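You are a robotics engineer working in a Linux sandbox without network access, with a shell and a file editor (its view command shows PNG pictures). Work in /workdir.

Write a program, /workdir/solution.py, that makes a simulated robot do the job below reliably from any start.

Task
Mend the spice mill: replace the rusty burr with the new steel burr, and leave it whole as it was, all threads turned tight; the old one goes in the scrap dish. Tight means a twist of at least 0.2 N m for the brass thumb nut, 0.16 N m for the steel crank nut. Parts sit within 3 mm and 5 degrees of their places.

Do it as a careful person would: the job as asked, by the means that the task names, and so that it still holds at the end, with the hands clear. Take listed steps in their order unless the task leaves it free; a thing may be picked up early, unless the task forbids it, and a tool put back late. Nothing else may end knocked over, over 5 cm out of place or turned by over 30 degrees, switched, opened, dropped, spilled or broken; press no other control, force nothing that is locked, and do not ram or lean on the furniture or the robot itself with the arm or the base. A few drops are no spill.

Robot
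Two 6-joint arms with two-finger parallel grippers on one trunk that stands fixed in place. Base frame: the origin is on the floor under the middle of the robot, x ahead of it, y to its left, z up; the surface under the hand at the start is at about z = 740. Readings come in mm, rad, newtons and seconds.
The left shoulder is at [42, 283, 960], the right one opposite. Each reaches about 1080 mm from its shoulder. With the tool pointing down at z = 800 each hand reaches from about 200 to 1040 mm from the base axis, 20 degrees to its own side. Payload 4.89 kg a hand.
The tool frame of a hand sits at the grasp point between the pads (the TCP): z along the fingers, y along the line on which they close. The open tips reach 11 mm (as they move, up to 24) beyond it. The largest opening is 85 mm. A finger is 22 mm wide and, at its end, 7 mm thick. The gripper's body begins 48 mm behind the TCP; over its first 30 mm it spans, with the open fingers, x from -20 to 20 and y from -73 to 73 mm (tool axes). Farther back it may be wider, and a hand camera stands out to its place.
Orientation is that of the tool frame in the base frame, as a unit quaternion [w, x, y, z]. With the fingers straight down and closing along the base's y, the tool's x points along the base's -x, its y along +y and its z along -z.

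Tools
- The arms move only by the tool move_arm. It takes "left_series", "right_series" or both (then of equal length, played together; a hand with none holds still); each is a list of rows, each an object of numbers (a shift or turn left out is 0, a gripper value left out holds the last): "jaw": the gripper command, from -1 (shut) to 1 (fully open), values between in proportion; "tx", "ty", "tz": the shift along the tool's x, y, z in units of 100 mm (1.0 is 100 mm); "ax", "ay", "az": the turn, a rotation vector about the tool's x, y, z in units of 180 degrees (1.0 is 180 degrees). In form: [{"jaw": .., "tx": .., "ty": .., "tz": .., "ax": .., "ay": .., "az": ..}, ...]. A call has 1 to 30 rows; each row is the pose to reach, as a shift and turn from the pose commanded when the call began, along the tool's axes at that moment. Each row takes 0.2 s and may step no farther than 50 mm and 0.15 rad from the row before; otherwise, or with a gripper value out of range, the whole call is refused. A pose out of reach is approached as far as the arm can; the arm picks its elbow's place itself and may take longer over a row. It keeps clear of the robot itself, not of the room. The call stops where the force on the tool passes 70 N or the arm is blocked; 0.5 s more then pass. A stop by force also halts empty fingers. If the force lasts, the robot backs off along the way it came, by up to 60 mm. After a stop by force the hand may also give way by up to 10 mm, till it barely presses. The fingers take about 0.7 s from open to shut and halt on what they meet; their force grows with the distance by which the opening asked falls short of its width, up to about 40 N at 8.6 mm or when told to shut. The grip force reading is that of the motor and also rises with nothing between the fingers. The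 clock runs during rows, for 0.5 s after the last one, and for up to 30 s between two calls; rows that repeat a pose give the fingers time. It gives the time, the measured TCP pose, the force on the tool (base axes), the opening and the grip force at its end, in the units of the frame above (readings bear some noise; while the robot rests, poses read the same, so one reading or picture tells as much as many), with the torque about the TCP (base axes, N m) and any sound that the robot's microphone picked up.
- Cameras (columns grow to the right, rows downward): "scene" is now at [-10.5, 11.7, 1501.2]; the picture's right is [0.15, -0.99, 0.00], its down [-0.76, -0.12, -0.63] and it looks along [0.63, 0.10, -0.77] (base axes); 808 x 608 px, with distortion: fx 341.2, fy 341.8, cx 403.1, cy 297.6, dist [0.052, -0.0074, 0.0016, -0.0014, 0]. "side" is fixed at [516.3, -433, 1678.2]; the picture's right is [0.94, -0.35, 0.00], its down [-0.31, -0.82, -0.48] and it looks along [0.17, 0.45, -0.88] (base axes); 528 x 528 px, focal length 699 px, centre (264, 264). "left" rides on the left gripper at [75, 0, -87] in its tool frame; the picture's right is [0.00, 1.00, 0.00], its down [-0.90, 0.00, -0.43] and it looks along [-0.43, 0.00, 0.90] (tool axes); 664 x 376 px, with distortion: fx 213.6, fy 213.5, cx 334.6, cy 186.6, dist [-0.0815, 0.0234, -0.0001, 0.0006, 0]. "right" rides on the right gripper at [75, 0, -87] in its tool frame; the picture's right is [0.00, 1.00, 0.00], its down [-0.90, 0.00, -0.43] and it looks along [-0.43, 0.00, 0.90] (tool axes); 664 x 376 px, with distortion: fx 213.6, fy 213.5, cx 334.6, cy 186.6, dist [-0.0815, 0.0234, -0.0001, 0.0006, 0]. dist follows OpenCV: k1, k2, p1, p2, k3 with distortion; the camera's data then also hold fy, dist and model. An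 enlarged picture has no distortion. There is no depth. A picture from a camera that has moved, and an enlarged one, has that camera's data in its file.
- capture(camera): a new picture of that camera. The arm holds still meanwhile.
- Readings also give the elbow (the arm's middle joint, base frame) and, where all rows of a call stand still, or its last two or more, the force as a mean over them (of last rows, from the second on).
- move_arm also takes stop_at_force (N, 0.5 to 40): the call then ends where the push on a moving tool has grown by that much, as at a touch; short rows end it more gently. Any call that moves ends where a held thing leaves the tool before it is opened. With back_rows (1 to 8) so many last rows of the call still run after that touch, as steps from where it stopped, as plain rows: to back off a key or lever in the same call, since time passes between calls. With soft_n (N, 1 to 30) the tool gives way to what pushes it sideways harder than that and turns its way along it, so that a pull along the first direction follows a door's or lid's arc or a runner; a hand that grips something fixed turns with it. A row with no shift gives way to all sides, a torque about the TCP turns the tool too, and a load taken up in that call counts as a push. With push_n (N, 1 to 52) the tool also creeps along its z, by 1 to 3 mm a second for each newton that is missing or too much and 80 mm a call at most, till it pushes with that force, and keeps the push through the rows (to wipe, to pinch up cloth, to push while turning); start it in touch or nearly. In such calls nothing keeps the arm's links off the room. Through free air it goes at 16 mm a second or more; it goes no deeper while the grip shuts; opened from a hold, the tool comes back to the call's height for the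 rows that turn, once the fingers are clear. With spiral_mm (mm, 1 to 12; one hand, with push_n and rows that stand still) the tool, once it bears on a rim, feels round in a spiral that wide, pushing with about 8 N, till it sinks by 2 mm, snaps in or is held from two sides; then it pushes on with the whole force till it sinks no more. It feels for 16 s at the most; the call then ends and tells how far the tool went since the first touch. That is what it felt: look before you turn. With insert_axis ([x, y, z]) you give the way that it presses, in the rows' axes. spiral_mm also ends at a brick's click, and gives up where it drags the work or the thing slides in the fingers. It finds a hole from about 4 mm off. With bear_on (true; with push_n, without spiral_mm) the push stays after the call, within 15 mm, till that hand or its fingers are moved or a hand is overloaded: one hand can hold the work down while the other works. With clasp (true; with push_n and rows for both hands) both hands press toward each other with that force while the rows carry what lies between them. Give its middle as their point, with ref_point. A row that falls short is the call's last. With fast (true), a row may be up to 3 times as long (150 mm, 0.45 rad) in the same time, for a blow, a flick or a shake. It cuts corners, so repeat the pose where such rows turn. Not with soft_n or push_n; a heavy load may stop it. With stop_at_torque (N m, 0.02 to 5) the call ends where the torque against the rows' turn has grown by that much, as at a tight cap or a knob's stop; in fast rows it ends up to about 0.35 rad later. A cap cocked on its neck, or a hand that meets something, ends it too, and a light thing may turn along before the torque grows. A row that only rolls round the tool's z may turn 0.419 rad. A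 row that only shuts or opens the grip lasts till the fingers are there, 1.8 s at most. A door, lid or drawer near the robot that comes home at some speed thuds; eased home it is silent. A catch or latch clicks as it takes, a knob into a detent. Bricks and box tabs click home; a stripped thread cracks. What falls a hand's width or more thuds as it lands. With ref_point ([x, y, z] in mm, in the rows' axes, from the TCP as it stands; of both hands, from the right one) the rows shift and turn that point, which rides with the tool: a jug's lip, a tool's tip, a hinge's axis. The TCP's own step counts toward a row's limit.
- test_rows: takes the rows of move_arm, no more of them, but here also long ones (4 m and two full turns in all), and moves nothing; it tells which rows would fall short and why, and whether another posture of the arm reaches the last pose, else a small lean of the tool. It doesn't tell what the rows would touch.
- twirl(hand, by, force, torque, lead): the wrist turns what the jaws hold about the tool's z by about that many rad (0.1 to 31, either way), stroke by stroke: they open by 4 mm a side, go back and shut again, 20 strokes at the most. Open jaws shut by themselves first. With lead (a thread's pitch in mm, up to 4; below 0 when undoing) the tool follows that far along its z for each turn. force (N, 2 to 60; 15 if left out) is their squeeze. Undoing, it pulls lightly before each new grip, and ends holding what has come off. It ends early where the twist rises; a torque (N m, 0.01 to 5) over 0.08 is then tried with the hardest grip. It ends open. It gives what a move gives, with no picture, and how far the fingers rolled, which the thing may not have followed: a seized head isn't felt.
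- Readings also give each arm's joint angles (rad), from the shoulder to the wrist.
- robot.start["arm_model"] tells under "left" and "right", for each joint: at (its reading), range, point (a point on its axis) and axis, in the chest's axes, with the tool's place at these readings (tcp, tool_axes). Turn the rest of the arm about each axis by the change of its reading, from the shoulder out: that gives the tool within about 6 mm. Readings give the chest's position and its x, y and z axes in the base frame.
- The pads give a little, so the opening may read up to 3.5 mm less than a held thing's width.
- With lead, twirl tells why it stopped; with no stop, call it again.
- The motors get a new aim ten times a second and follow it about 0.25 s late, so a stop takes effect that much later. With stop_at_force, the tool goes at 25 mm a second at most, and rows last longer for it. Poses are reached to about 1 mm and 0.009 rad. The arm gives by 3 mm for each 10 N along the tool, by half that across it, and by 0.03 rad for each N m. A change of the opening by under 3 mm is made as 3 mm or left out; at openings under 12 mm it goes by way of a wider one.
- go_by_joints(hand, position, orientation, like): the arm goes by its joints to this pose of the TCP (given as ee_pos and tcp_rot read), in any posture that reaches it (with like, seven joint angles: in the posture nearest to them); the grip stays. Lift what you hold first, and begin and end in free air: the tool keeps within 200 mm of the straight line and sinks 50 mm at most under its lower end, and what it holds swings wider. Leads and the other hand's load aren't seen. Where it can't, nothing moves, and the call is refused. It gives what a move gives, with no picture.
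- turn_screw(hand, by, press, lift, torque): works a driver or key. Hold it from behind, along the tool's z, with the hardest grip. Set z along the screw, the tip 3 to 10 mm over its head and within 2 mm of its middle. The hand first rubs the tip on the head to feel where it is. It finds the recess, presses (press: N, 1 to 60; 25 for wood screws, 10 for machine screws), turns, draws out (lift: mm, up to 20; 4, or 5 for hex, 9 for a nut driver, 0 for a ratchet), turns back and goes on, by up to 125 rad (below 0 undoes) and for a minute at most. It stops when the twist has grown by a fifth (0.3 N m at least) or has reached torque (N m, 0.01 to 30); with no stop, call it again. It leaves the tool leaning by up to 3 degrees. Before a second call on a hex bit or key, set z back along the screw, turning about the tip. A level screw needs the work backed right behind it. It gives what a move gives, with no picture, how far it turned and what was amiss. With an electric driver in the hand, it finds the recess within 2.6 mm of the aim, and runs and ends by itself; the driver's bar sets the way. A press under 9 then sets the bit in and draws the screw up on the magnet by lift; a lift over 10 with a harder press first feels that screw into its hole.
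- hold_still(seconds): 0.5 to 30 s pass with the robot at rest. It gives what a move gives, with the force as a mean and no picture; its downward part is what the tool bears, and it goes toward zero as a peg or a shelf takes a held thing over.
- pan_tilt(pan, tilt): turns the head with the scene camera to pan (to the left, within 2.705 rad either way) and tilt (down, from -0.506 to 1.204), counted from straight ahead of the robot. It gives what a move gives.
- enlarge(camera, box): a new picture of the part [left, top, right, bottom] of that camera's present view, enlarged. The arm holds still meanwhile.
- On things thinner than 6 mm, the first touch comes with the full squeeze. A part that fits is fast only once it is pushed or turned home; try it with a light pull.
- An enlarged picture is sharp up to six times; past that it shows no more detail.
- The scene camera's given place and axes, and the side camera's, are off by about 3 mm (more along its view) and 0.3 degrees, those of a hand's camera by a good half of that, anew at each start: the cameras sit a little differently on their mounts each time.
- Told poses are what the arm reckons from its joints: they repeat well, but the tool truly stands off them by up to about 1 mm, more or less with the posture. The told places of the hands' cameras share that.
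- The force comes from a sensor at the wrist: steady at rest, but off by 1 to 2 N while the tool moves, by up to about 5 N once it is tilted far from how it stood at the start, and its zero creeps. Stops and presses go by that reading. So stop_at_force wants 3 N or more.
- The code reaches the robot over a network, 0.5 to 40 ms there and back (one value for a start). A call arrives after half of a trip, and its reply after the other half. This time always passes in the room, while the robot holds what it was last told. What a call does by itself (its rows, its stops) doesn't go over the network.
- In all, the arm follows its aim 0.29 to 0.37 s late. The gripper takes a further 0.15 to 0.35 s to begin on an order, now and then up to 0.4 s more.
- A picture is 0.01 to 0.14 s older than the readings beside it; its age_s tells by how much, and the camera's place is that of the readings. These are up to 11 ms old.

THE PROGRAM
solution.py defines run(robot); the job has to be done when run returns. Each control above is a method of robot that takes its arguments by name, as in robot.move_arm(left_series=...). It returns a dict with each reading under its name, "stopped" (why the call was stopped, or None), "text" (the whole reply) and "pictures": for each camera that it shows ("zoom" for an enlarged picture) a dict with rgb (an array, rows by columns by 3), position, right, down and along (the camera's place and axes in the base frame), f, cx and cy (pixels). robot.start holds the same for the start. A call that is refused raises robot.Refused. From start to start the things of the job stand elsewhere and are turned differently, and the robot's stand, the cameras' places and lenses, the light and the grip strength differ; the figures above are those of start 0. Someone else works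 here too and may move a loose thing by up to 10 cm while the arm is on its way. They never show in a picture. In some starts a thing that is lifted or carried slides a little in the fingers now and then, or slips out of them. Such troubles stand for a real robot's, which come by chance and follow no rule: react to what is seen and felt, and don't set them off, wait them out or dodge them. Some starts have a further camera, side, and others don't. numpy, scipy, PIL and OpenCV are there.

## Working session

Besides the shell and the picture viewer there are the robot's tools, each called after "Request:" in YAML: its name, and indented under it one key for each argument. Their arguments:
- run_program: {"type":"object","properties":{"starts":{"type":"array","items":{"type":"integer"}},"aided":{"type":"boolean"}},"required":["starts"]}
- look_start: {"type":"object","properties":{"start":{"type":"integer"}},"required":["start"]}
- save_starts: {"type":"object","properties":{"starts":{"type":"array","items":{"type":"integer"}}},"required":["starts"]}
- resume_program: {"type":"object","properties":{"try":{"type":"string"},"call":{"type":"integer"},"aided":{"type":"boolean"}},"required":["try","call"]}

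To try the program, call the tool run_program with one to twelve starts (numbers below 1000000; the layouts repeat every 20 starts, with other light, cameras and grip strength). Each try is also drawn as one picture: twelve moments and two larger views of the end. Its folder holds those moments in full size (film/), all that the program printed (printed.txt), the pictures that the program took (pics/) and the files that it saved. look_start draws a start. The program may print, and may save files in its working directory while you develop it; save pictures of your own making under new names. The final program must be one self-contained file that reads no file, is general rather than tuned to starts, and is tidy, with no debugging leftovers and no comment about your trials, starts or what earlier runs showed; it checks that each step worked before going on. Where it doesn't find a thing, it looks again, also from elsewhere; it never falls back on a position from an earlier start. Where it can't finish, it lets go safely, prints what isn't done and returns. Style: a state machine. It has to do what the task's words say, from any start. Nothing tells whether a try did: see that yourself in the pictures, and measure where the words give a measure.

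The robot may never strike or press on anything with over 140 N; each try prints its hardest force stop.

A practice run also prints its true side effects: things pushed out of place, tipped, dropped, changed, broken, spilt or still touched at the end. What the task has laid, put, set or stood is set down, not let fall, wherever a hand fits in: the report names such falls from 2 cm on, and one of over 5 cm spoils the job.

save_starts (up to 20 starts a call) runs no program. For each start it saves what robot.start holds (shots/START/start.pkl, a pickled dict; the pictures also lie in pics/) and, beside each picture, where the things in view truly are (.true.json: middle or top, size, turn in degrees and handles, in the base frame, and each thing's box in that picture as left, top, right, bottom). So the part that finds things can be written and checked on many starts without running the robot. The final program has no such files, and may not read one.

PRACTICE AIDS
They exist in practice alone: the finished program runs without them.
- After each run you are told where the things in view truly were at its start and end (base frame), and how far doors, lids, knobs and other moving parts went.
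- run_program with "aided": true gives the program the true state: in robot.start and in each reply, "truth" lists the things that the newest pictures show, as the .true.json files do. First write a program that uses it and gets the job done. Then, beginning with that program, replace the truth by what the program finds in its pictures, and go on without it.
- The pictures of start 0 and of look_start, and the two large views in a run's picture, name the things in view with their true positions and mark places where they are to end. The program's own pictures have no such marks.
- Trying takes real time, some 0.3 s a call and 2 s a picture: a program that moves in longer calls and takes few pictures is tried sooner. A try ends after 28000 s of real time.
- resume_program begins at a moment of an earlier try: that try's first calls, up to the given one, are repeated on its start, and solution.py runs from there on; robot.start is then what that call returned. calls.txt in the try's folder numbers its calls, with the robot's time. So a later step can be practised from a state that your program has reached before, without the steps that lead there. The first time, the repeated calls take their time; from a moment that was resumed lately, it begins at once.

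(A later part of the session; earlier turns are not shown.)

```bash
cd /workdir && cat dev/parts/30_vision.py dev/parts/40_arm.py
```

```text
# ---------------------------------------------------------------- seeing

class View:
    """A picture as a pinhole camera, with the strength and direction of its edges."""

    def __init__(self, picture, mount=None, screens=()):
        self.f = float(picture["f"])
        self.centre = np.array([picture["cx"], picture["cy"]], float)
        self.rgb = np.ascontiguousarray(picture["rgb"], np.uint8)
        if picture.get("dist") is not None:
            lens = np.array([[self.f, 0, picture["cx"]], [0, picture["fy"], picture["cy"]], [0, 0, 1]])
            pinhole = lens.copy()
            pinhole[1, 1] = self.f
            self.rgb = cv2.undistort(self.rgb, lens, np.array(picture["dist"], float), None, pinhole)
        self.told = np.eye(4)
        self.told[:3, :3] = Rotation.from_matrix(
            np.array([picture["right"], picture["down"], picture["along"]]).T).as_matrix()
        self.told[:3, 3] = picture["position"]
        self.mount = np.eye(4) if mount is None else mount
        self.screens = list(screens)

        tone = cv2.GaussianBlur(np.log(self.rgb.astype(np.float32) + 25), (0, 0), 0.8)
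        gx, gy = (cv2.Sobel(tone, cv2.CV_32F, *order, scale=1 / 8) for order in ((1, 0), (0, 1)))
        self.energy = np.dstack([(gx * gx - gy * gy).sum(2), (2 * gx * gy).sum(2)])
        self.grain = max(0.012, 2.5 * math.sqrt(np.median(np.linalg.norm(self.energy, axis=2))))
        self.unexplained = np.ones(self.rgb.shape[:2], np.float32)
        self.blurred = {}

    @property
    def frame(self):
        return self.told @ self.mount

    @property
    def eye(self):
        return self.frame[:3, 3]

    def local(self, points):
        return carry(inverse(self.frame), points)

    def pixels(self, points):
        local = self.local(points)
        return local[..., :2] / np.maximum(local[..., 2:], 1) * self.f + self.centre

    def shows(self, pixels, margin=3):
        return ((pixels > margin) & (pixels < np.array(self.rgb.shape[1::-1]) - 1 - margin)).all(-1)

    def pixel_size(self, point):
        return max(self.local(point)[2], 30) / self.f

    def explain(self, solids):
        """Takes the edges of known solids out of the soft edges, so that only other things stand out."""
        points = outline(solids, self, 2.5)[0]
        for point, pixel in zip(points, self.pixels(points)):
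            if self.shows(pixel):
                cv2.circle(self.unexplained, pixel.round().astype(int), round(1 + 1.2 / self.pixel_size(point)), 0, -1)
        self.blurred = {}

    def soft_edges(self, blur):
        """Edge directions as doubled angles, alike for weak and strong edges, and spread by so many pixels."""
        blur = 1.3 ** round(math.log(max(blur, 0.7), 1.3))
        if blur not in self.blurred:
            strength = np.linalg.norm(self.energy, axis=2, keepdims=True)
            soft = self.energy / (strength + self.grain ** 2) * self.unexplained[..., None]
            soft = cv2.GaussianBlur(soft, (0, 0), blur) * math.hypot(1, blur / 1.5)
            self.blurred[blur] = soft / np.maximum(np.linalg.norm(soft, axis=2, keepdims=True), 1)
        return self.blurred[blur]


def sample(image, pixels):
    """Reads an image at a two-dimensional array of pixels."""
    return cv2.remap(image, pixels.astype(np.float32), None, cv2.INTER_LINEAR)


def doubled(normals):
    return np.column_stack([normals[:, 0] ** 2 - normals[:, 1] ** 2, 2 * normals[:, 0] * normals[:, 1]])


def by_bearing(normals, weights):
    """Shares out the weights of edges among four bearings."""
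    bearings = unit(np.array([(1, 0), (1, 1), (0, 1), (-1, 1)]))
    return (unit(normals[:, :2]) @ bearings.T) ** 4 * weights[:, None] / 1.5 + 1e-9


def outline(solids, view, step):
    """The edges of placed solids that face the camera: points, normals in the picture, weights."""
    eye, found, weights = view.eye, [], []
    for solid, own in solids:
        if solid.weight > 0:
            edges = solid.edges(carry(inverse(own), eye), step)
            found.append(np.hstack([carry(own, edges[:, :3]), edges[:, 3:] @ own[:3, :3].T]))
            weights.append(np.full(len(edges), solid.weight))
    edges, weights = np.vstack(found), np.concatenate(weights)
    seen = (view.local(edges[:, :3])[:, 2] > 20) & ~hidden(solids, edges[:, :3], eye)
    points, ways = edges[seen, :3], edges[seen, 3:]
    across = view.pixels(points + 0.1 * ways) - view.pixels(points)
    lengths = np.linalg.norm(np.cross(ways, unit(points - eye)), axis=1)
    return points, unit(across[:, ::-1] * [1, -1]), weights[seen] * lengths


def snap(view, points, normals, reach):
    """For each point: how far along its normal the likeliest edge lies, in pixels, and how clear it is."""
    offsets = np.arange(-math.ceil(reach) - 1, math.ceil(reach) + 2.0)
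    energy = sample(view.energy, view.pixels(points)[:, None] + normals[:, None] * offsets[:, None])
    strength = np.sqrt(np.maximum((energy * doubled(normals)[:, None]).sum(2), 0))
    before, middle, after = strength[:, :-2], strength[:, 1:-1], strength[:, 2:]
    exact = offsets[1:-1] + 0.5 * (before - after) / np.minimum(before - 2 * middle + after, -1e-9)
    clear = ((middle >= before) & (middle >= after)) * middle ** 2 / (middle ** 2 + view.grain ** 2)
    best = (clear * np.exp(-(offsets[1:-1] / reach) ** 2)).argmax(1)
    rows = np.arange(len(points))
    clear = clear[rows, best]
    return np.where(clear > 0, exact[rows, best], 0), clear


@dataclass
class Match:
    """A pose of a shape, and the share of its visible edges that the pictures bear out.

    `weakest` is that share among the edges of the worst bearing; a mere straight edge does badly in it.
    """
    pose: np.ndarray
    support: float = 0.0
    weakest: float = 0.0

    @property
    def merit(self):
        return self.support + self.weakest


def best_of(matches):
    return max(matches, key=lambda match: match.merit, default=Match(np.eye(4)))


# How far a pose may be off in x, y, z and in its turns about them.
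ON_TABLE = (50, 50, 0.01, 0.0001, 0.0001, 1.0)
STAYED = (50, 50, 0.01, 0.0001, 0.0001, 0.08)
LEVEL = (50, 50, 3.0, 0.0001, 0.0001, 1.0)
LOOSE = (50, 50, 3.0, 0.05, 0.05, 1.0)
SETTLED = (3.0, 3.0, 1.5, 0.08, 0.08, 0.15)
FREE = (50, 50, 50, 0.5, 0.5, 0.5)
ON_PEG = (0.15, 0.15, 4.0, 0.005, 0.005, 0.2)
SLID = (0.5, 0.8, 4.0, 0.002, 0.002, 0.002)
SWUNG = (1.5, 0.8, 4.0, 0.004, 0.03, 0.02)
MOUNT_PLAY = (2.0, 2.0, 2.0, 0.004, 0.004, 0.004)


def fit(solids, start, views, reach, play=ON_TABLE, others=(), axes=None, mount=None):
    """Refines a pose until the shape's edges lie on those of the pictures.

    reach is the error of the start in mm. play is the expected error of shift and turn, along the
    base's axes or the given ones. A mount that the views share is refined in place along with it.
    """
    axes = np.eye(3) if axes is None else axes
    stiffness = 1 / np.square([*play, *(MOUNT_PLAY if mount is not None else [1e-6] * 6)])
    change, current = np.zeros(12), start
    if mount is not None:
        change[6:] = *mount[:3, 3], *turn_of(mount)
    rounds = [reach * 0.6 ** k for k in range(max(1, round(math.log(reach / 0.7, 1 / 0.6))))] + [0.7, 0.7]
    for width in rounds:
        slopes, errors, weights, slack = [], [], [], []
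        whole, total, matched = 0.0, np.zeros(4), np.zeros(4)
        for view in views:
            size = view.pixel_size(current[:3, 3])
            step = max(4 * size, 1.2, width)
            points, normals, weight = outline(placed(solids, current), view, step)
            inside = view.shows(view.pixels(points)) & ~hidden([*others, *view.screens], points, view.eye)
            whole += weight.sum()
            if inside.sum() < 4:
                continue
            points, normals, weight = points[inside], normals[inside], weight[inside]
            offset, clear = snap(view, points, normals, max(width / size, 2.0))
            local = view.local(points)
            across = np.column_stack([normals, -(normals * local[:, :2]).sum(1) / local[:, 2]])
            in_base = across @ view.frame[:3, :3].T
            slopes.append(np.hstack([in_base @ axes, np.cross(points - current[:3, 3], in_base) @ axes,
                                     -across, -np.cross(local, across)]))
            errors.append(offset * local[:, 2] / view.f)
            noise = math.hypot(0.25, 0.6 * size)
            weights.append(weight * clear * 0.3 / noise ** 2)
            slack.append(np.full(len(points), max(noise, 0.4 * width)))
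            shared = by_bearing(in_base, weight)
            total += shared.sum(0)
            matched += (clear * np.exp(-0.5 * (errors[-1] / (1.5 * noise)) ** 2)) @ shared
        if not slopes:
            return Match(start)
        slopes, errors, weights, slack = map(np.concatenate, (slopes, errors, weights, slack))
        move = np.zeros(12)
        for scale in (3, 2, 1, 1, 1):
            trust = weights / (1 + ((errors - slopes @ move) / (scale * slack)) ** 2)
            move = np.linalg.solve((slopes.T * trust) @ slopes + np.diag(stiffness),
                                   (slopes.T * trust) @ errors - stiffness * change)
        change += move
        current = twist(start[:3, 3] + axes @ change[:3], axes @ change[3:6])
        current[:3, :3] = current[:3, :3] @ start[:3, :3]
        if mount is not None:
            mount[:] = twist(change[6:9], change[9:])
    shares = matched / total * min(1, 2 * total.sum() / whole)
    return Match(current, shares @ total / total.sum(), shares.min())


def agreement(solids, shifts, view, step):
    """How well the outline of placed solids follows the picture's edges, for each of these small shifts."""
    points, normals, weight = outline(solids, view, 2.5 * step)
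    if len(points) < 4:
        return np.zeros(len(shifts))
    local = view.local(points).astype("f") + (shifts @ view.frame[:3, :3]).astype("f")[:, None]
    pixels = local[..., :2] * (view.f / np.maximum(local[..., 2:], 1)) + view.centre.astype("f")
    soft = sample(view.soft_edges(0.5 * step / view.pixel_size(points.mean(0))), pixels)
    shared = by_bearing(normals, weight)
    shared = doubled(normals)[..., None] * (shared / shared.sum(0))[:, None]
    shares = soft.reshape(len(shifts), -1) @ shared.reshape(-1, 4).astype("f")
    return (shares.mean(1) + shares.min(1)) / 2


def guesses(solids, rests, views, area, step, others=(), count=6, height=0.0):
    """The likeliest poses of a shape on a grid over the area (x from, x to, y from, y to), in any rest.

    It may lie higher than its rests by up to the given height.
    """
    found = []
    tile = max(140, 24 * step)
    for low_x in np.arange(area[0], area[1], tile):
        for low_y in np.arange(area[2], area[3], tile):
            spots = np.mgrid[low_x:min(low_x + tile, area[1]):step, low_y:min(low_y + tile, area[3]):step,
                             0:height + 1:step].reshape(3, -1).T
            probes = spots + (min(rest[2, 3] for rest in rests) + 14) * UP
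            sights = [(view, view.shows(view.pixels(probes)) & ~hidden([*others, *view.screens], probes, view.eye))
                      for view in views]
            sights = [(view, seen) for view, seen in sights if seen.any()]
            if not sights:
                continue
            middle = spots.mean(0)
            for rest in rests:
                score = sum(seen * agreement(placed(solids, pose(*middle) @ rest), spots - middle, view, step)
                            for view, seen in sights) / np.sqrt(1 + sum(seen for _, seen in sights))
                for _ in range(2):
                    best = score.argmax()
                    found.append((score[best], pose(*spots[best]) @ rest))
                    score[np.linalg.norm(spots - spots[best], axis=1) < 4 * step] = 0
    chosen = []
    for score, guess in sorted(found, key=lambda item: -item[0]):
        if len(chosen) < count and score > 0 and sum(apart(guess, other) < 4 * step for other in chosen) < 3:
            chosen.append(guess)
    return chosen


def search(solids, rests, views, area, step, others=(), play=ON_TABLE, count=6, height=0.0):
    """The best matches of a shape within the area, the best first."""
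    matches = [fit(solids, guess, views, 1.5 * step, play, others)
               for guess in guesses(solids, rests, views, area, step, others, count, height)]
    return sorted(matches, key=lambda match: -match.merit)


def around(frame, radius):
    return frame[0, 3] - radius, frame[0, 3] + radius, frame[1, 3] - radius, frame[1, 3] + radius


def yaws(rest, period, step):
    """A rest pose in all its turns on the table."""
    return [pose(yaw=yaw) @ rest for yaw in period * (spread(period, step) - 0.5)]


def colour_at(views, points, others=()):
    """The middle colour of these points as logarithms of red, green and blue, or None if none is in sight."""
    colours = []
    for view in views:
        pixels = view.pixels(points)
        seen = view.shows(pixels) & ~hidden([*others, *view.screens], points, view.eye)
        if seen.mean() > 0.4:
            colours.append(np.median(np.log(sample(view.rgb, pixels[None, seen])[0] + 10.0), axis=0))
    return np.mean(colours, axis=0) if colours else None


class TableMap:
    """The table top as a grid: how far each cell is from the table's edge and from whatever lies on it."""

    CELL = 5.0

    def __init__(self, view, centre, solids):
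        grid = np.mgrid[100:1300:self.CELL, -900:1100:self.CELL]
        self.cells = np.dstack([grid[0], grid[1], np.full(grid[0].shape, TABLE_Z)])
        pixels = view.pixels(self.cells)
        colour = np.log(sample(cv2.GaussianBlur(view.rgb, (0, 0), 1.0), pixels) + 10.0)
        covered = hidden(solids, self.cells.reshape(-1, 3) + UP, view.eye).reshape(grid[0].shape)
        covered = ndimage.binary_dilation(covered, iterations=3)
        near = np.linalg.norm(self.cells - centre, axis=2) < 260
        self.wood = np.median(colour[near & ~covered & view.shows(pixels)], axis=0)
        offset = colour - self.wood
        wooden = (np.abs(offset[..., 0] - offset[..., 2]) < 0.2) & (np.abs(offset[..., 1]) < 0.4)
        patches, _ = ndimage.label(ndimage.binary_opening(wooden & ~covered, np.ones((15, 15))))
        top = np.isin(patches, patches[near & (patches > 0)]) | (near & covered)
        corners = cv2.boxPoints(cv2.minAreaRect(np.argwhere(top)[:, ::-1].astype("f")))
        on_table = cv2.fillConvexPoly(np.zeros(top.shape, np.uint8), np.round(corners).astype(np.int32), 1)
        self.to_edge = ndimage.distance_transform_edt(on_table) * self.CELL
        low, high = self.cells[on_table > 0].min(0), self.cells[on_table > 0].max(0)
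        self.area = low[0], high[0], low[1], high[1]

        clutter = ndimage.binary_opening(~wooden & ~covered & (self.to_edge > 15), iterations=2)
        self.to_clutter = ndimage.distance_transform_edt(~clutter) * self.CELL
        heaps = ndimage.binary_opening(clutter, np.ones((9, 9)))
        heaps[::24] = heaps[:, ::24] = False        # small boxes follow a heap's outline closely
        boxes = [self.cells[box] for box in ndimage.find_objects(ndimage.label(heaps)[0])]
        self.clutter = shape(*[Block((box[0, 0, 0], box[-1, 0, 0]), (box[0, 0, 1], box[0, -1, 1]),
                                     (TABLE_Z, TABLE_Z + 90)) for box in boxes])

    def to_edge_at(self, points):
        """The least distance of these points from the table's edge."""
        index = (points[:, :2] - self.cells[0, 0, :2]) / self.CELL
        return ndimage.map_coordinates(self.to_edge, index.T, order=0).min()

    def avoid(self, point):
        """Notes that something lies at this point."""
        self.to_clutter = np.minimum(self.to_clutter, np.linalg.norm((self.cells - point)[..., :2], axis=2) - 50)


# ---------------------------------------------------------------- the arms

class Setback(Exception):
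    """A step didn't work and may be tried again."""


class Slipped(Setback):
    """The held part has left the fingers."""


class FellShort(Setback):
    """A pose lies beyond the arm's reach."""


class Unavailable(Setback):
    """A part can't be found, or no hand can get at it."""


class Impasse(Exception):
    """The job can't go on."""


DOWN = pose(pitch=math.pi)
WRIST_LIMIT = 2.85


def pointing_down(point, yaw):
    return pose(*point, yaw) @ DOWN


def backed(tool, distance):
    return tool @ pose(z=-distance)


def jaw_for(opening):
    return float(np.clip(opening / 42.5 - 1, -1, 1))


class Arm:
    """One arm with its gripper and camera.

    `aim` is the commanded tool pose, `at` the measured one, `holding` the width of what it carries.
    """

    def __init__(self, robot, side):
        self.robot, self.side = robot, side
        self.outboard = 1 if side == "left" else -1
        self.base = np.add(robot.start["chest position"], robot.start["arm_model"][side]["point"][0])
        self.camera = robot.start["pictures"][side]
        self.mount = np.eye(4)
        self.calibrated = False
        self.holding = 0.0
        self.balked = []            # leaning poses that proved to be out of reach
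        self.read(robot.start)
        self.aim = self.at

    def read(self, reply):
        w, x, y, z = reply[self.side + "_tcp_rot"]
        self.at = twist(reply[self.side + "_ee_pos"], Rotation.from_quat([x, y, z, w]).as_rotvec())
        self.force = np.array(reply[self.side + "_contact_force"])
        self.torque = np.array(reply[self.side + "_ft_torque"])
        self.opening = reply[self.side + "_opening"]

    # Reach

    def wrist(self, point, along):
        """For a tool at this point and direction: the wrist's axes at no roll, and its two inner joints."""
        centre = point - 242 * along
        x, y, _ = centre - self.base
        heading = math.atan2(y, x) + self.outboard * math.asin(133 / max(math.hypot(x, y), 134))
        left = np.array([-math.sin(heading), math.cos(heading), 0])
        outward = unit(np.cross(along, left))
        bend = centre - 100 * outward
        return outward, np.cross(outward, along), (bend, bend + self.outboard * 133 * left)

    def roll_of(self, tool):
        outward, sideways, _ = self.wrist(tool[:3, 3], tool[:3, 2])
        return math.atan2(-tool[:3, 0] @ sideways, -tool[:3, 0] @ outward)

    def rolled(self, point, roll, along=-UP):
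        """The tool pose at this point and direction, with the wrist rolled by this much."""
        point = np.asarray(point, float)
        outward, sideways, _ = self.wrist(point, along)
        x = -math.cos(roll) * outward - math.sin(roll) * sideways
        tool = pose(*point)
        tool[:3, :3] = np.column_stack([x, np.cross(along, x), along])
        return tool

    def reaches(self, *tools):
        for tool in tools:
            bend, elbow_end = self.wrist(tool[:3, 3], tool[:3, 2])[2]
            x, y, _ = backed(tool, 242)[:3, 3] - self.base
            across = -self.outboard * math.atan2(y, x)
            if not (190 < np.linalg.norm(elbow_end - self.base) < 795 and math.hypot(x, y) > 250 and across < 1.15
                    and bend[0] > 190 and abs(self.roll_of(tool)) < WRIST_LIMIT):
                return False
            if any(np.abs((tool - other)[:3, 2:] * [242, 1]).max() < 60 for other in self.balked):
                return False
        return True

    def reaches_down(self, *points):
        return self.reaches(*[self.rolled(point, 0) for point in points])

    def lifted(self, tool, height):
        """The tool pose at this height at least, drawn toward the shoulder as far as reach demands."""
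        high = raised(tool, max(height - tool[2, 3], 0))
        inward = unit((self.base - tool[:3, 3]) * [1, 1, 0])
        return next(filter(self.reaches, (pose(*shift * inward) @ high for shift in range(0, 200, 20))), high)

    def body(self, tool, opening):
        """The solids of hand and wrist with the tool at this pose."""
        joints = self.wrist(tool[:3, 3], tool[:3, 2])[2]
        return placed(gripper(opening) + HAND_BACK, tool) + [(WRIST_JOINT, pose(*joint)) for joint in joints]

    def way(self, start, end, step, turn):
        """Poses on the straight line between two, which never roll the wrist through its stop."""
        rolls = self.roll_of(start), self.roll_of(end)

        def between(share):
            mix = (1 - share) * start + share * end
            return self.rolled(mix[:3, 3], (1 - share) * rolls[0] + share * rolls[1], unit(mix[:3, 2]))

        probes = [between(share) for share in np.linspace(0, 1, 9)]
        angle = 8 * max(np.linalg.norm(turn_of(inverse(a) @ b)) for a, b in zip(probes, probes[1:]))
        count = math.ceil(max(np.linalg.norm(end[:3, 3] - start[:3, 3]) / step, angle / turn, 1))
        return [between(k / count) for k in range(1, count + 1)]

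    # Moving

    def play(self, rows, end=None, **options):
        """Runs rows that lead to the end pose. Returns why they were stopped, or None."""
        reply = self.robot.move_arm(**{self.side + "_series": rows}, **options)
        self.read(reply)
        stop = reply["stopped"]
        if "out of reach" in reply["text"] and end is not None and tilt_of(end @ DOWN) > 0.3:
            self.balked.append(end)
        self.aim = self.at if stop or "push_n" in options else self.aim if end is None else end
        if "left the tool" in (stop or "") or self.opening < self.holding - 4:
            self.holding = 0.0
            raise Slipped("it slipped out of the fingers")
        return stop

    def follow(self, tools, opening=None, **options):
        """Goes through these poses, one for each row."""
        while tools:
            rows = []
            for tool in tools[:30]:
                change = inverse(self.aim) @ tool
                turn = turn_of(change)
                if rows and np.linalg.norm(turn) > 2.6:
                    break
                rows.append(dict(zip(("tx", "ty", "tz", "ax", "ay", "az"),
                                     map(float, [*change[:3, 3] / 100, *turn / math.pi]))))
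                if opening is not None:
                    rows[-1]["jaw"] = jaw_for(opening)
            stop = self.play(rows, tools[len(rows) - 1], **options)
            if stop:
                return stop
            tools = tools[len(rows):]
        return None

    def move(self, *corners, opening=None, step=45.0, brisk=False):
        """Goes through free air by these corners, and corrects what the readings show to be missing."""
        for _ in range(2):
            tools, start = [], self.aim
            for corner in corners:
                if np.abs(corner - start).max() > 1e-3:
                    tools += self.way(start, corner, *((55.0, 0.36) if brisk else (step, 0.13))) + [corner]
                    start = corner
            stop = self.follow(tools or [start], opening, **({"fast": True} if brisk else {}))
            lag = inverse(self.at) @ self.aim
            self.aim = self.at @ twist(limited(lag[:3, 3], 0.6), limited(turn_of(lag), 0.005))
            miss = np.linalg.norm(self.at[:3, 3] - start[:3, 3])
            if stop or miss < (8.0 if brisk else 1.5):
                break
            corners = [start]
        if stop:
            raise Setback(f"the {self.side} arm was stopped: {stop}")
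        if miss > 8:
            raise FellShort(f"the {self.side} arm fell {miss:.0f} mm short")

    def feel(self, goal, force=4.0, step=5.0):
        """Goes slowly to the goal or to a touch. Tells whether it touched."""
        return bool(self.follow(self.way(self.aim, goal, step, 0.05), stop_at_force=force))

    def grip(self, opening):
        self.holding = 0.0
        self.play([{"jaw": jaw_for(opening)}])

    def turn(self, angle, rise=0.0, opening=None, rate=0.41, **options):
        """Sets the fingers, then rolls the tool, counterclockwise as seen from behind it."""
        count = max(math.ceil(abs(angle) / rate), 1)
        rows = [] if opening is None else [{"jaw": jaw_for(opening)}]
        rows += [{"az": float(-angle * share / math.pi), "tz": float(-rise * share / 100)}
                 for share in np.arange(1, count + 1) / count]
        return self.play(rows, self.aim @ pose(z=-rise, yaw=-angle), **options)

    def spiral(self, width):
        """Feels round for a hole under a light push."""
        self.play([{}] * 3, push_n=6, spiral_mm=width)

    def wiggle(self, angle):
        """Rocks the tool about its axis under a light push."""
        shares = np.sin(np.linspace(0, math.tau, 13)[1:])
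        self.play([{"az": float(share * angle / math.pi)} for share in shares], push_n=4)

    def stroke(self, way):
        """Shifts the tool along a level way under a light downward push."""
        self.follow(self.way(self.aim, pose(*way) @ self.aim, 2.0, 0.05),
                    push_n=4, insert_axis=(-self.aim[2, :3]).tolist())

    # Looking

    def look(self, target=None, zoom=1.0, held=()):
        """A picture of the hand's camera, enlarged about the target. `held` is in the tool frame."""
        if target is None:
            picture = self.robot.capture(camera=self.side)["pictures"][self.side]
        else:
            x, y, z = carry(inverse(self.at), target) - LENS
            depth = max(0.902 * z - 0.431 * x, 20)
            size = np.array(self.camera["rgb"].shape[1::-1])
            middle = self.camera["f"] * np.array([y, -0.902 * x - 0.431 * z]) / depth
            half = size / zoom / 2
            middle = np.clip(middle + [self.camera["cx"], self.camera["cy"]], half, size - half)
            box = [int(value) for value in (*(middle - half), *(middle + half))]
            picture = self.robot.enlarge(camera=self.side, box=box)["pictures"]["zoom"]
        return View(picture, self.mount, placed([*gripper(self.opening), *held], self.at))
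```

```bash
cd /workdir && cat dev/parts/50_world.py
```

```text
# ---------------------------------------------------------------- what is known of the table

FLAT = pose(z=TABLE_Z)
PITCH = 1.0


@dataclass
class Hold:
    """A round stretch of a part, along its z, that the fingers can take across or by its end faces."""
    centre: tuple
    width: float
    length: float
    by_faces: bool = False


@dataclass(eq=False)
class Part:
    """A part of the mill. It is on the mill, in a hand, loose at `pose`, or lost."""
    name: str
    solids: list
    core: list                  # its solids that are round about z
    seat: np.ndarray            # its pose on the mill
    grip_z: float               # height of the TCP over its foot in a grasp from above
    holds: list                 # the usual one first
    releases: tuple             # tilts at which it may be let go on the way to standing it up
    period: float = 0.0         # the turn after which it fits again; 0 if it is round
    turns: float = 0.0          # about how many turns of thread hold it
    torque: float = 0.0         # the twist at which it is tight
    redness: tuple = (-9, 9)    # how much redder than the table it may look
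    on_mill: bool = True
    settled: bool = True        # checked on its seat, or set down by the hand
    lift: float = 0.0           # how far up its thread it stands
    pose: np.ndarray = None
    in_hand: np.ndarray = None  # its pose in the tool frame
    last_seen: np.ndarray = None

    @property
    def width(self):
        return self.holds[0].width

    @property
    def lost(self):
        return not self.on_mill and self.pose is None and self.in_hand is None

    @property
    def peg_top(self):
        """The top of the spindle or stud that it goes on, over the table."""
        return SPINDLE_TOP if abs(self.seat[1, 3]) < 1 else STUD_TOP

    @cached_property
    def radius(self):
        """Half the length of the room that it takes on the table."""
        return np.abs(points_on(placed(self.solids, resting(self.solids)))[:, :2]).max()

    def middle(self, at):
        points = points_on(placed(self.solids, at))
        return (points.min(0) + points.max(0)) / 2

    @cached_property
    def centre(self):
        """The middle of its core, in its own frame."""
        heights = points_on(self.core)[:, 2]
        return (heights.min() + heights.max()) / 2 * UP

    @cached_property
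    def attitudes(self):
        """Poses of its core over the origin on a level top, with the axis in all directions."""
        size = np.linalg.norm(points_on(self.core) - self.centre, axis=1).max()
        step = math.pi / 2 / max(3, round(size / 7))
        return [rest for tilt in np.arange(0, math.pi + 0.01, step) for rest in
                yaws(resting(self.core, pose(pitch=tilt)[:3, 2]), math.tau, step / (math.sin(tilt) + 1e-6))]

    def turned(self, spin=0.0, over=False):
        """The change of its pose by a turn about its axis, and perhaps upside down."""
        return pose(*self.centre, spin, math.pi * over) @ pose(*-self.centre)

    def lose(self, at):
        self.on_mill, self.settled, self.pose, self.in_hand, self.last_seen = False, False, None, None, at


def nut(name, solids, seat, rim, **facts):
    height = rim.centre[2] + rim.length / 2
    faces = Hold((0, 0, height / 2), height, height, by_faces=True)
    return Part(name, solids, solids, seat, 26.5, [rim, faces], releases=(0, 0.35, math.pi / 2), **facts)


def burr(name, **facts):
    return Part(name, BURR, BURR[:2], pose(z=PLATE_TOP), 66, [Hold((0, 0, 48), 19, 36)], releases=(0,),
                period=math.pi / 2, **facts)


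class World:
    """Where the mill, its parts and the things around it are."""

    def __init__(self):
        self.steel_nut = nut("steel crank nut", STEEL_NUT, pose(z=180), Hold((0, 0, 9), 27.5, 10),
                             turns=7.3, torque=0.16)
        self.brass_nuts = [nut("brass thumb nut", BRASS_NUT, pose(0, y, 105), Hold((0, 0, 10), 26, 12),
                               turns=6.4, torque=0.2) for y in (STUD_Y, -STUD_Y)]
        self.crank = Part("crank", CRANK, CRANK_HUB, pose(z=168.6), 25,
                          [Hold((0, 0, 5.5), 31, 11), Hold((80, 0, 25.5), 26, 12)],
                          releases=(0, 0.35, 1.2), period=math.tau)
        self.hopper = Part("hopper", HOPPER, HOPPER[:2], pose(z=PLATE_TOP), 68,
                           [Hold((0, 0, 54), 30, 18), Hold((0, 0, 6), 60, 12)],
                           releases=(0, 0.3, 1.29), period=math.pi)
        self.old_burr = burr("rusty burr", redness=(-0.05, 9))
        self.new_burr = burr("steel burr", redness=(-9, 0.08), on_mill=False)
        self.parts = [self.steel_nut, *self.brass_nuts, self.crank, self.hopper, self.old_burr, self.new_burr]
        self.mill = self.dish = self.board = self.leaflet = self.table = None

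    def seat_of(self, part, lift=0.0):
        return raised(self.mill @ part.seat, lift)

    def pose_of(self, part):
        return self.seat_of(part, part.lift) if part.on_mill else part.pose

    def assembly(self, *without):
        """The mill with the parts that are on it, in its own frame."""
        return MILL + [solid for part in self.parts if part.on_mill and part not in without
                       for solid in placed(part.solids, raised(part.seat, part.lift))]

    def solids(self, *without):
        """All known solids but those of the given parts and shapes."""
        things = [(self.assembly(*without), self.mill), (DISH, self.dish), (BOARD, self.board),
                  (LEAFLET, self.leaflet), *[(part.solids, part.pose) for part in self.parts if part not in without]]
        return [solid for solids, at in things if at is not None and not any(solids is other for other in without)
                for solid in placed(solids, at)]

    def obstacles(self, *without):
        return self.solids(*without) + ([] if self.table is None else self.table.clutter)

    def on_table(self, part):
        """Whether the part lies on the table and clear of the dish."""
        if part.pose is None:
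            return False
        points = points_on(placed(part.solids, part.pose))
        return points[:, 2].min() < TABLE_Z + 2.5 and distance_to(placed(DISH, self.dish), points).min() > 5

    def in_dish(self, part):
        if part.pose is None:
            return False
        points = points_on(placed(part.solids, inverse(self.dish) @ part.pose))
        return (np.abs(points[:, :2]).max(0) < (68, 48)).all() and points[:, 2].min() < DISH_FLOOR + 4

    def free_places(self, part, arms):
        """Places on bare table where the part could wait: near its side of the mill and far from the edge first."""
        table = self.table
        cells = table.cells[::3, ::3].reshape(-1, 3)
        to_edge, to_clutter = (grid[::3, ::3].ravel() for grid in (table.to_edge, table.to_clutter))
        size = min(part.radius, 60)
        room = np.minimum(to_clutter, distance_to(self.obstacles(part), cells + 4 * UP)) - size
        to_mill = np.linalg.norm(cells - self.mill[:3, 3], axis=1)
        across = (cells - self.seat_of(part)[:3, 3]) @ self.mill[:3, :3] @ -unit(part.seat[:3, 3] * [1, 1, 0])
        cost = (to_mill + 4 * np.maximum(size + 195 - to_mill, 0) + 2 * np.maximum(across, 0)
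                + 3 * np.maximum(220 - to_edge, 0) + 5 * np.maximum(65 - room, 0))
        cost[(room < 15) | (to_edge < size + 40)] = np.inf
        while np.isfinite(cost.min()):
            cell = cells[cost.argmin()]
            cost[np.linalg.norm(cells - cell, axis=1) < 25] = np.inf
            if all(arm.reaches_down(cell + 20 * UP, cell + 330 * UP) for arm in arms):
                yield pose(*cell)


# ---------------------------------------------------------------- grasps

SLACK = 15.0
HOVER = 55.0
STEEP = math.cos(math.radians(64))


@dataclass
class Grasp:
    """A tool pose in a part's frame, what the fingers take there, and how the part is to be set down."""
    tool: np.ndarray
    hold: Hold
    rest: np.ndarray
    sequel: np.ndarray = None   # the tool pose that is to stand the part up afterwards

    @property
    def width(self):
        return self.hold.width


def headroom(tool, hand):
    """How high the hand's points stay over z = 0, less a margin that grows away from the finger tips."""
    return (carry(tool, hand)[:, 2] - np.clip(0.12 * (hand[:, 2].max() - hand[:, 2]), 0, 12)).min()


def room_for(world, arm, part, grasp):
    """How much room the open hand has on its way to the grasp, less a margin behind the fingers."""
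    tool = world.pose_of(part) @ grasp.tool
    if not arm.reaches(tool, backed(tool, HOVER)) or lowest(placed(gripper(grasp.width), tool)) < TABLE_Z:
        return -math.inf
    others, room = world.solids(part), math.inf
    for back in (0, HOVER / 2, HOVER):
        body = arm.body(backed(tool, back), grasp.width + SLACK)
        room = min(room, gap(body[:FINGER_SOLIDS], others), gap(body[FINGER_SOLIDS:], others) - 8)
    return room


def grasp_from_above(world, arm, part, to_mill):
    """The best grasp along the axis of an upright part, or None. It may have to suit the seat as well."""
    at = world.pose_of(part)
    if tilt_of(at) > 0.6:
        return None
    if part is world.crank:
        turns = [side + off for side in (math.pi, 0) for off in (0, 0.3, -0.3)]
    else:
        turns = np.arange(0, math.tau, math.pi / 8)
    options = []
    for turn in turns:
        grasp = Grasp(pointing_down(part.grip_z * UP, turn), part.holds[0], resting(part.solids))
        room = room_for(world, arm, part, grasp)
        seated = [world.seat_of(part) @ pose(yaw=yaw) @ grasp.tool for yaw in seat_turns(part)]
        if room > 1.0 and (not to_mill or any(arm.reaches(tool, raised(tool, 100)) for tool in seated)):
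            skew = abs(wrap(turn, min(part.period, math.pi))) if part.period else 0
            options.append((min(room, 20) - 20 * skew - 2 * abs(arm.roll_of(at @ grasp.tool)), grasp))
    return max(options, key=lambda option: option[0], default=(0, None))[1]


def seat_turns(part):
    """The turns about its axis in which a part fits its seat."""
    return np.arange(0, math.tau - 0.1, part.period or math.pi / 6)


def slanted_tools(part, at):
    """Tool poses round each hold of a part, in its frame, as deep as what bears it allows, each with its flaws."""
    up, floor = at[2, :3], max(lowest(placed(part.solids, at)), TABLE_Z)
    turns = math.atan2(up[1], up[0]) + np.arange(0, math.tau, math.pi / 12)
    for hold in part.holds:
        hand, tip = points_on(gripper(hold.width) + HAND_BACK), tip_reach(hold.width)
        axis = hold.centre + np.outer(spread(hold.length, 1.0) - 0.5, hold.length * UP)
        sides = [pose(roll=side * math.pi / 2) for side in (1, -1)] if hold.by_faces else [pose(yaw=t) for t in turns]
        for side, pitch in product(sides, np.radians(np.arange(-175, 181, 5))):
            frame = pose(*hold.centre) @ side @ pose(pitch=pitch) @ DOWN
            sideways, steepness = abs(up @ frame[:3, 1]), -up @ frame[:3, 2]
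            if sideways > 0.3 or steepness < STEEP:
                continue
            for shift in (-9, -4.5, 0, 4.5, 9):
                tool = frame @ pose(x=shift, z=-tip)
                deepest = min((headroom(raised(at @ tool, -floor), hand) - 1.5) / steepness, 11)
                for depth in (deepest, deepest - 4):
                    x, _, z = carry(inverse(backed(tool, -depth)), axis).T
                    contact = np.clip(np.minimum(11 - np.abs(x), tip - z) / 3, 0, 1).sum()
                    if depth > 0 and contact > 4:
                        flaws = 20 * sideways + 30 * (1 - steepness) ** 2 - min(contact, 24) - 0.3 * depth
                        yield hold, hand, backed(tool, -depth), flaws


def grasp_aslant(world, arm, part):
    """The grasp that stands a part up best, or else just moves it as it lies; None if there is none."""
    at = world.pose_of(part)
    as_it_lies, upright = resting(part.solids, at[2, :3]), part.middle(resting(part.solids))[2]
    options, rests = [], {}
    for hold, hand, tool, flaws in slanted_tools(part, at):
        ways = [(100, as_it_lies)]
        bearing = round(math.atan2(-tool[1, 2], -tool[0, 2]), 2)
        for tilt in part.releases:
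            if tilt > max(tilt_of(at) - 0.7, 0):
                continue
            if (bearing, tilt) not in rests:
                rest = resting(part.solids, pose(yaw=bearing, pitch=tilt)[:3, 2])
                rests[bearing, tilt] = rest, (part.middle(rest)[2] - upright) * (part.radius > 50)
            rest, fall = rests[bearing, tilt]
            steepness = -(rest @ tool)[2, 2]
            short = max(-headroom(rest @ tool, hand), 0) if steepness > STEEP and fall < 18 else math.inf
            if short < 5:
                ways.append((25 * tilt + fall + short + 30 * (1 - steepness) ** 2, rest))
        flaws_there, rest = min(ways, key=lambda way: way[0])
        options.append((flaws + flaws_there, Grasp(tool, hold, rest)))
    options.sort(key=lambda option: option[0])
    others, least, best = world.solids(part), math.inf, None
    for flaws, grasp in options:
        if flaws >= least:
            break
        tool, centre = at @ grasp.tool, carry(at, [grasp.hold.centre])
        snug, wide = (placed(gripper(grasp.width + slack), grasp.tool) for slack in (4, SLACK))
        if not arm.reaches(tool) or hidden(others, centre, carry(backed(tool, HOVER), LENS))[0]:
            continue
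        room = distance_to(others, carry(at, points_on(wide)[::4])).min()
        if room > 1.5 and flaws + max(12 - room, 0) < least and gap(snug + wide, part.solids, 2) > 0.5:
            room = room_for(world, arm, part, grasp)
            if room > 1.5 and flaws + max(12 - room, 0) < least:
                least, best = flaws + max(12 - room, 0), grasp
    if best is not None and best.rest is as_it_lies:
        best.sequel = next((grasp.tool for _, grasp in options if grasp.rest is not as_it_lies
                            and gap(placed(gripper(grasp.width + 4), grasp.tool), part.solids, 2) > 0.5), None)
    return best


def room_over(solids, others):
    """How much room placed solids have on their way straight up."""
    return min(gap(placed(solids, pose(z=height)), others) for height in range(20, 101, 16))


def way_out(solids, others):
    """The short level way that takes placed solids best into the open."""
    def room(way):
        return room_over(placed(solids, pose(*way)), others) + sum(
            gap(placed(solids, pose(*share * way)), others) / share for share in (0.2, 0.5, 1))

    return max((45 * bearing[:3, 0] for bearing in yaws(np.eye(4), math.tau, 0.4)), key=room)


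def drag_for(world, arm, part):
    """A pose of the shut hand with its tips at a loose part's middle, and a way from there into the open."""
    others, bearings = world.solids(part), yaws(np.eye(4), math.tau, 0.4)
    way = way_out(placed(part.solids, part.pose), others)
    hand, options = points_on(gripper(0)), []
    for bearing, lean, quarters in product(bearings, (0, 0.25, 0.5, 0.75, 1.0), range(4)):
        turn = bearing @ pose(pitch=lean) @ pose(yaw=quarters * math.pi / 2) @ DOWN
        points = carry(turn, hand)
        tip = points[points[:, 2] < points[:, 2].min() + 0.5].mean(0)
        for behind in (6, 3, 0):
            tool = pose(*carry(part.pose, part.centre) - behind * unit(way) - tip) @ turn
            path = raised(tool, HOVER), raised(tool, 6), pose(*way) @ tool
            if arm.reaches(*path) and all(gap(arm.body(tool, 0), others, 2) > 1.5 for tool in path):
                options.append((behind - 5 * lean - 0.5 * abs(arm.roll_of(tool)), tool))
                break
    if not options:
        raise Setback("no finger has room to draw it out")
    return max(options, key=lambda option: option[0])[1], way
```

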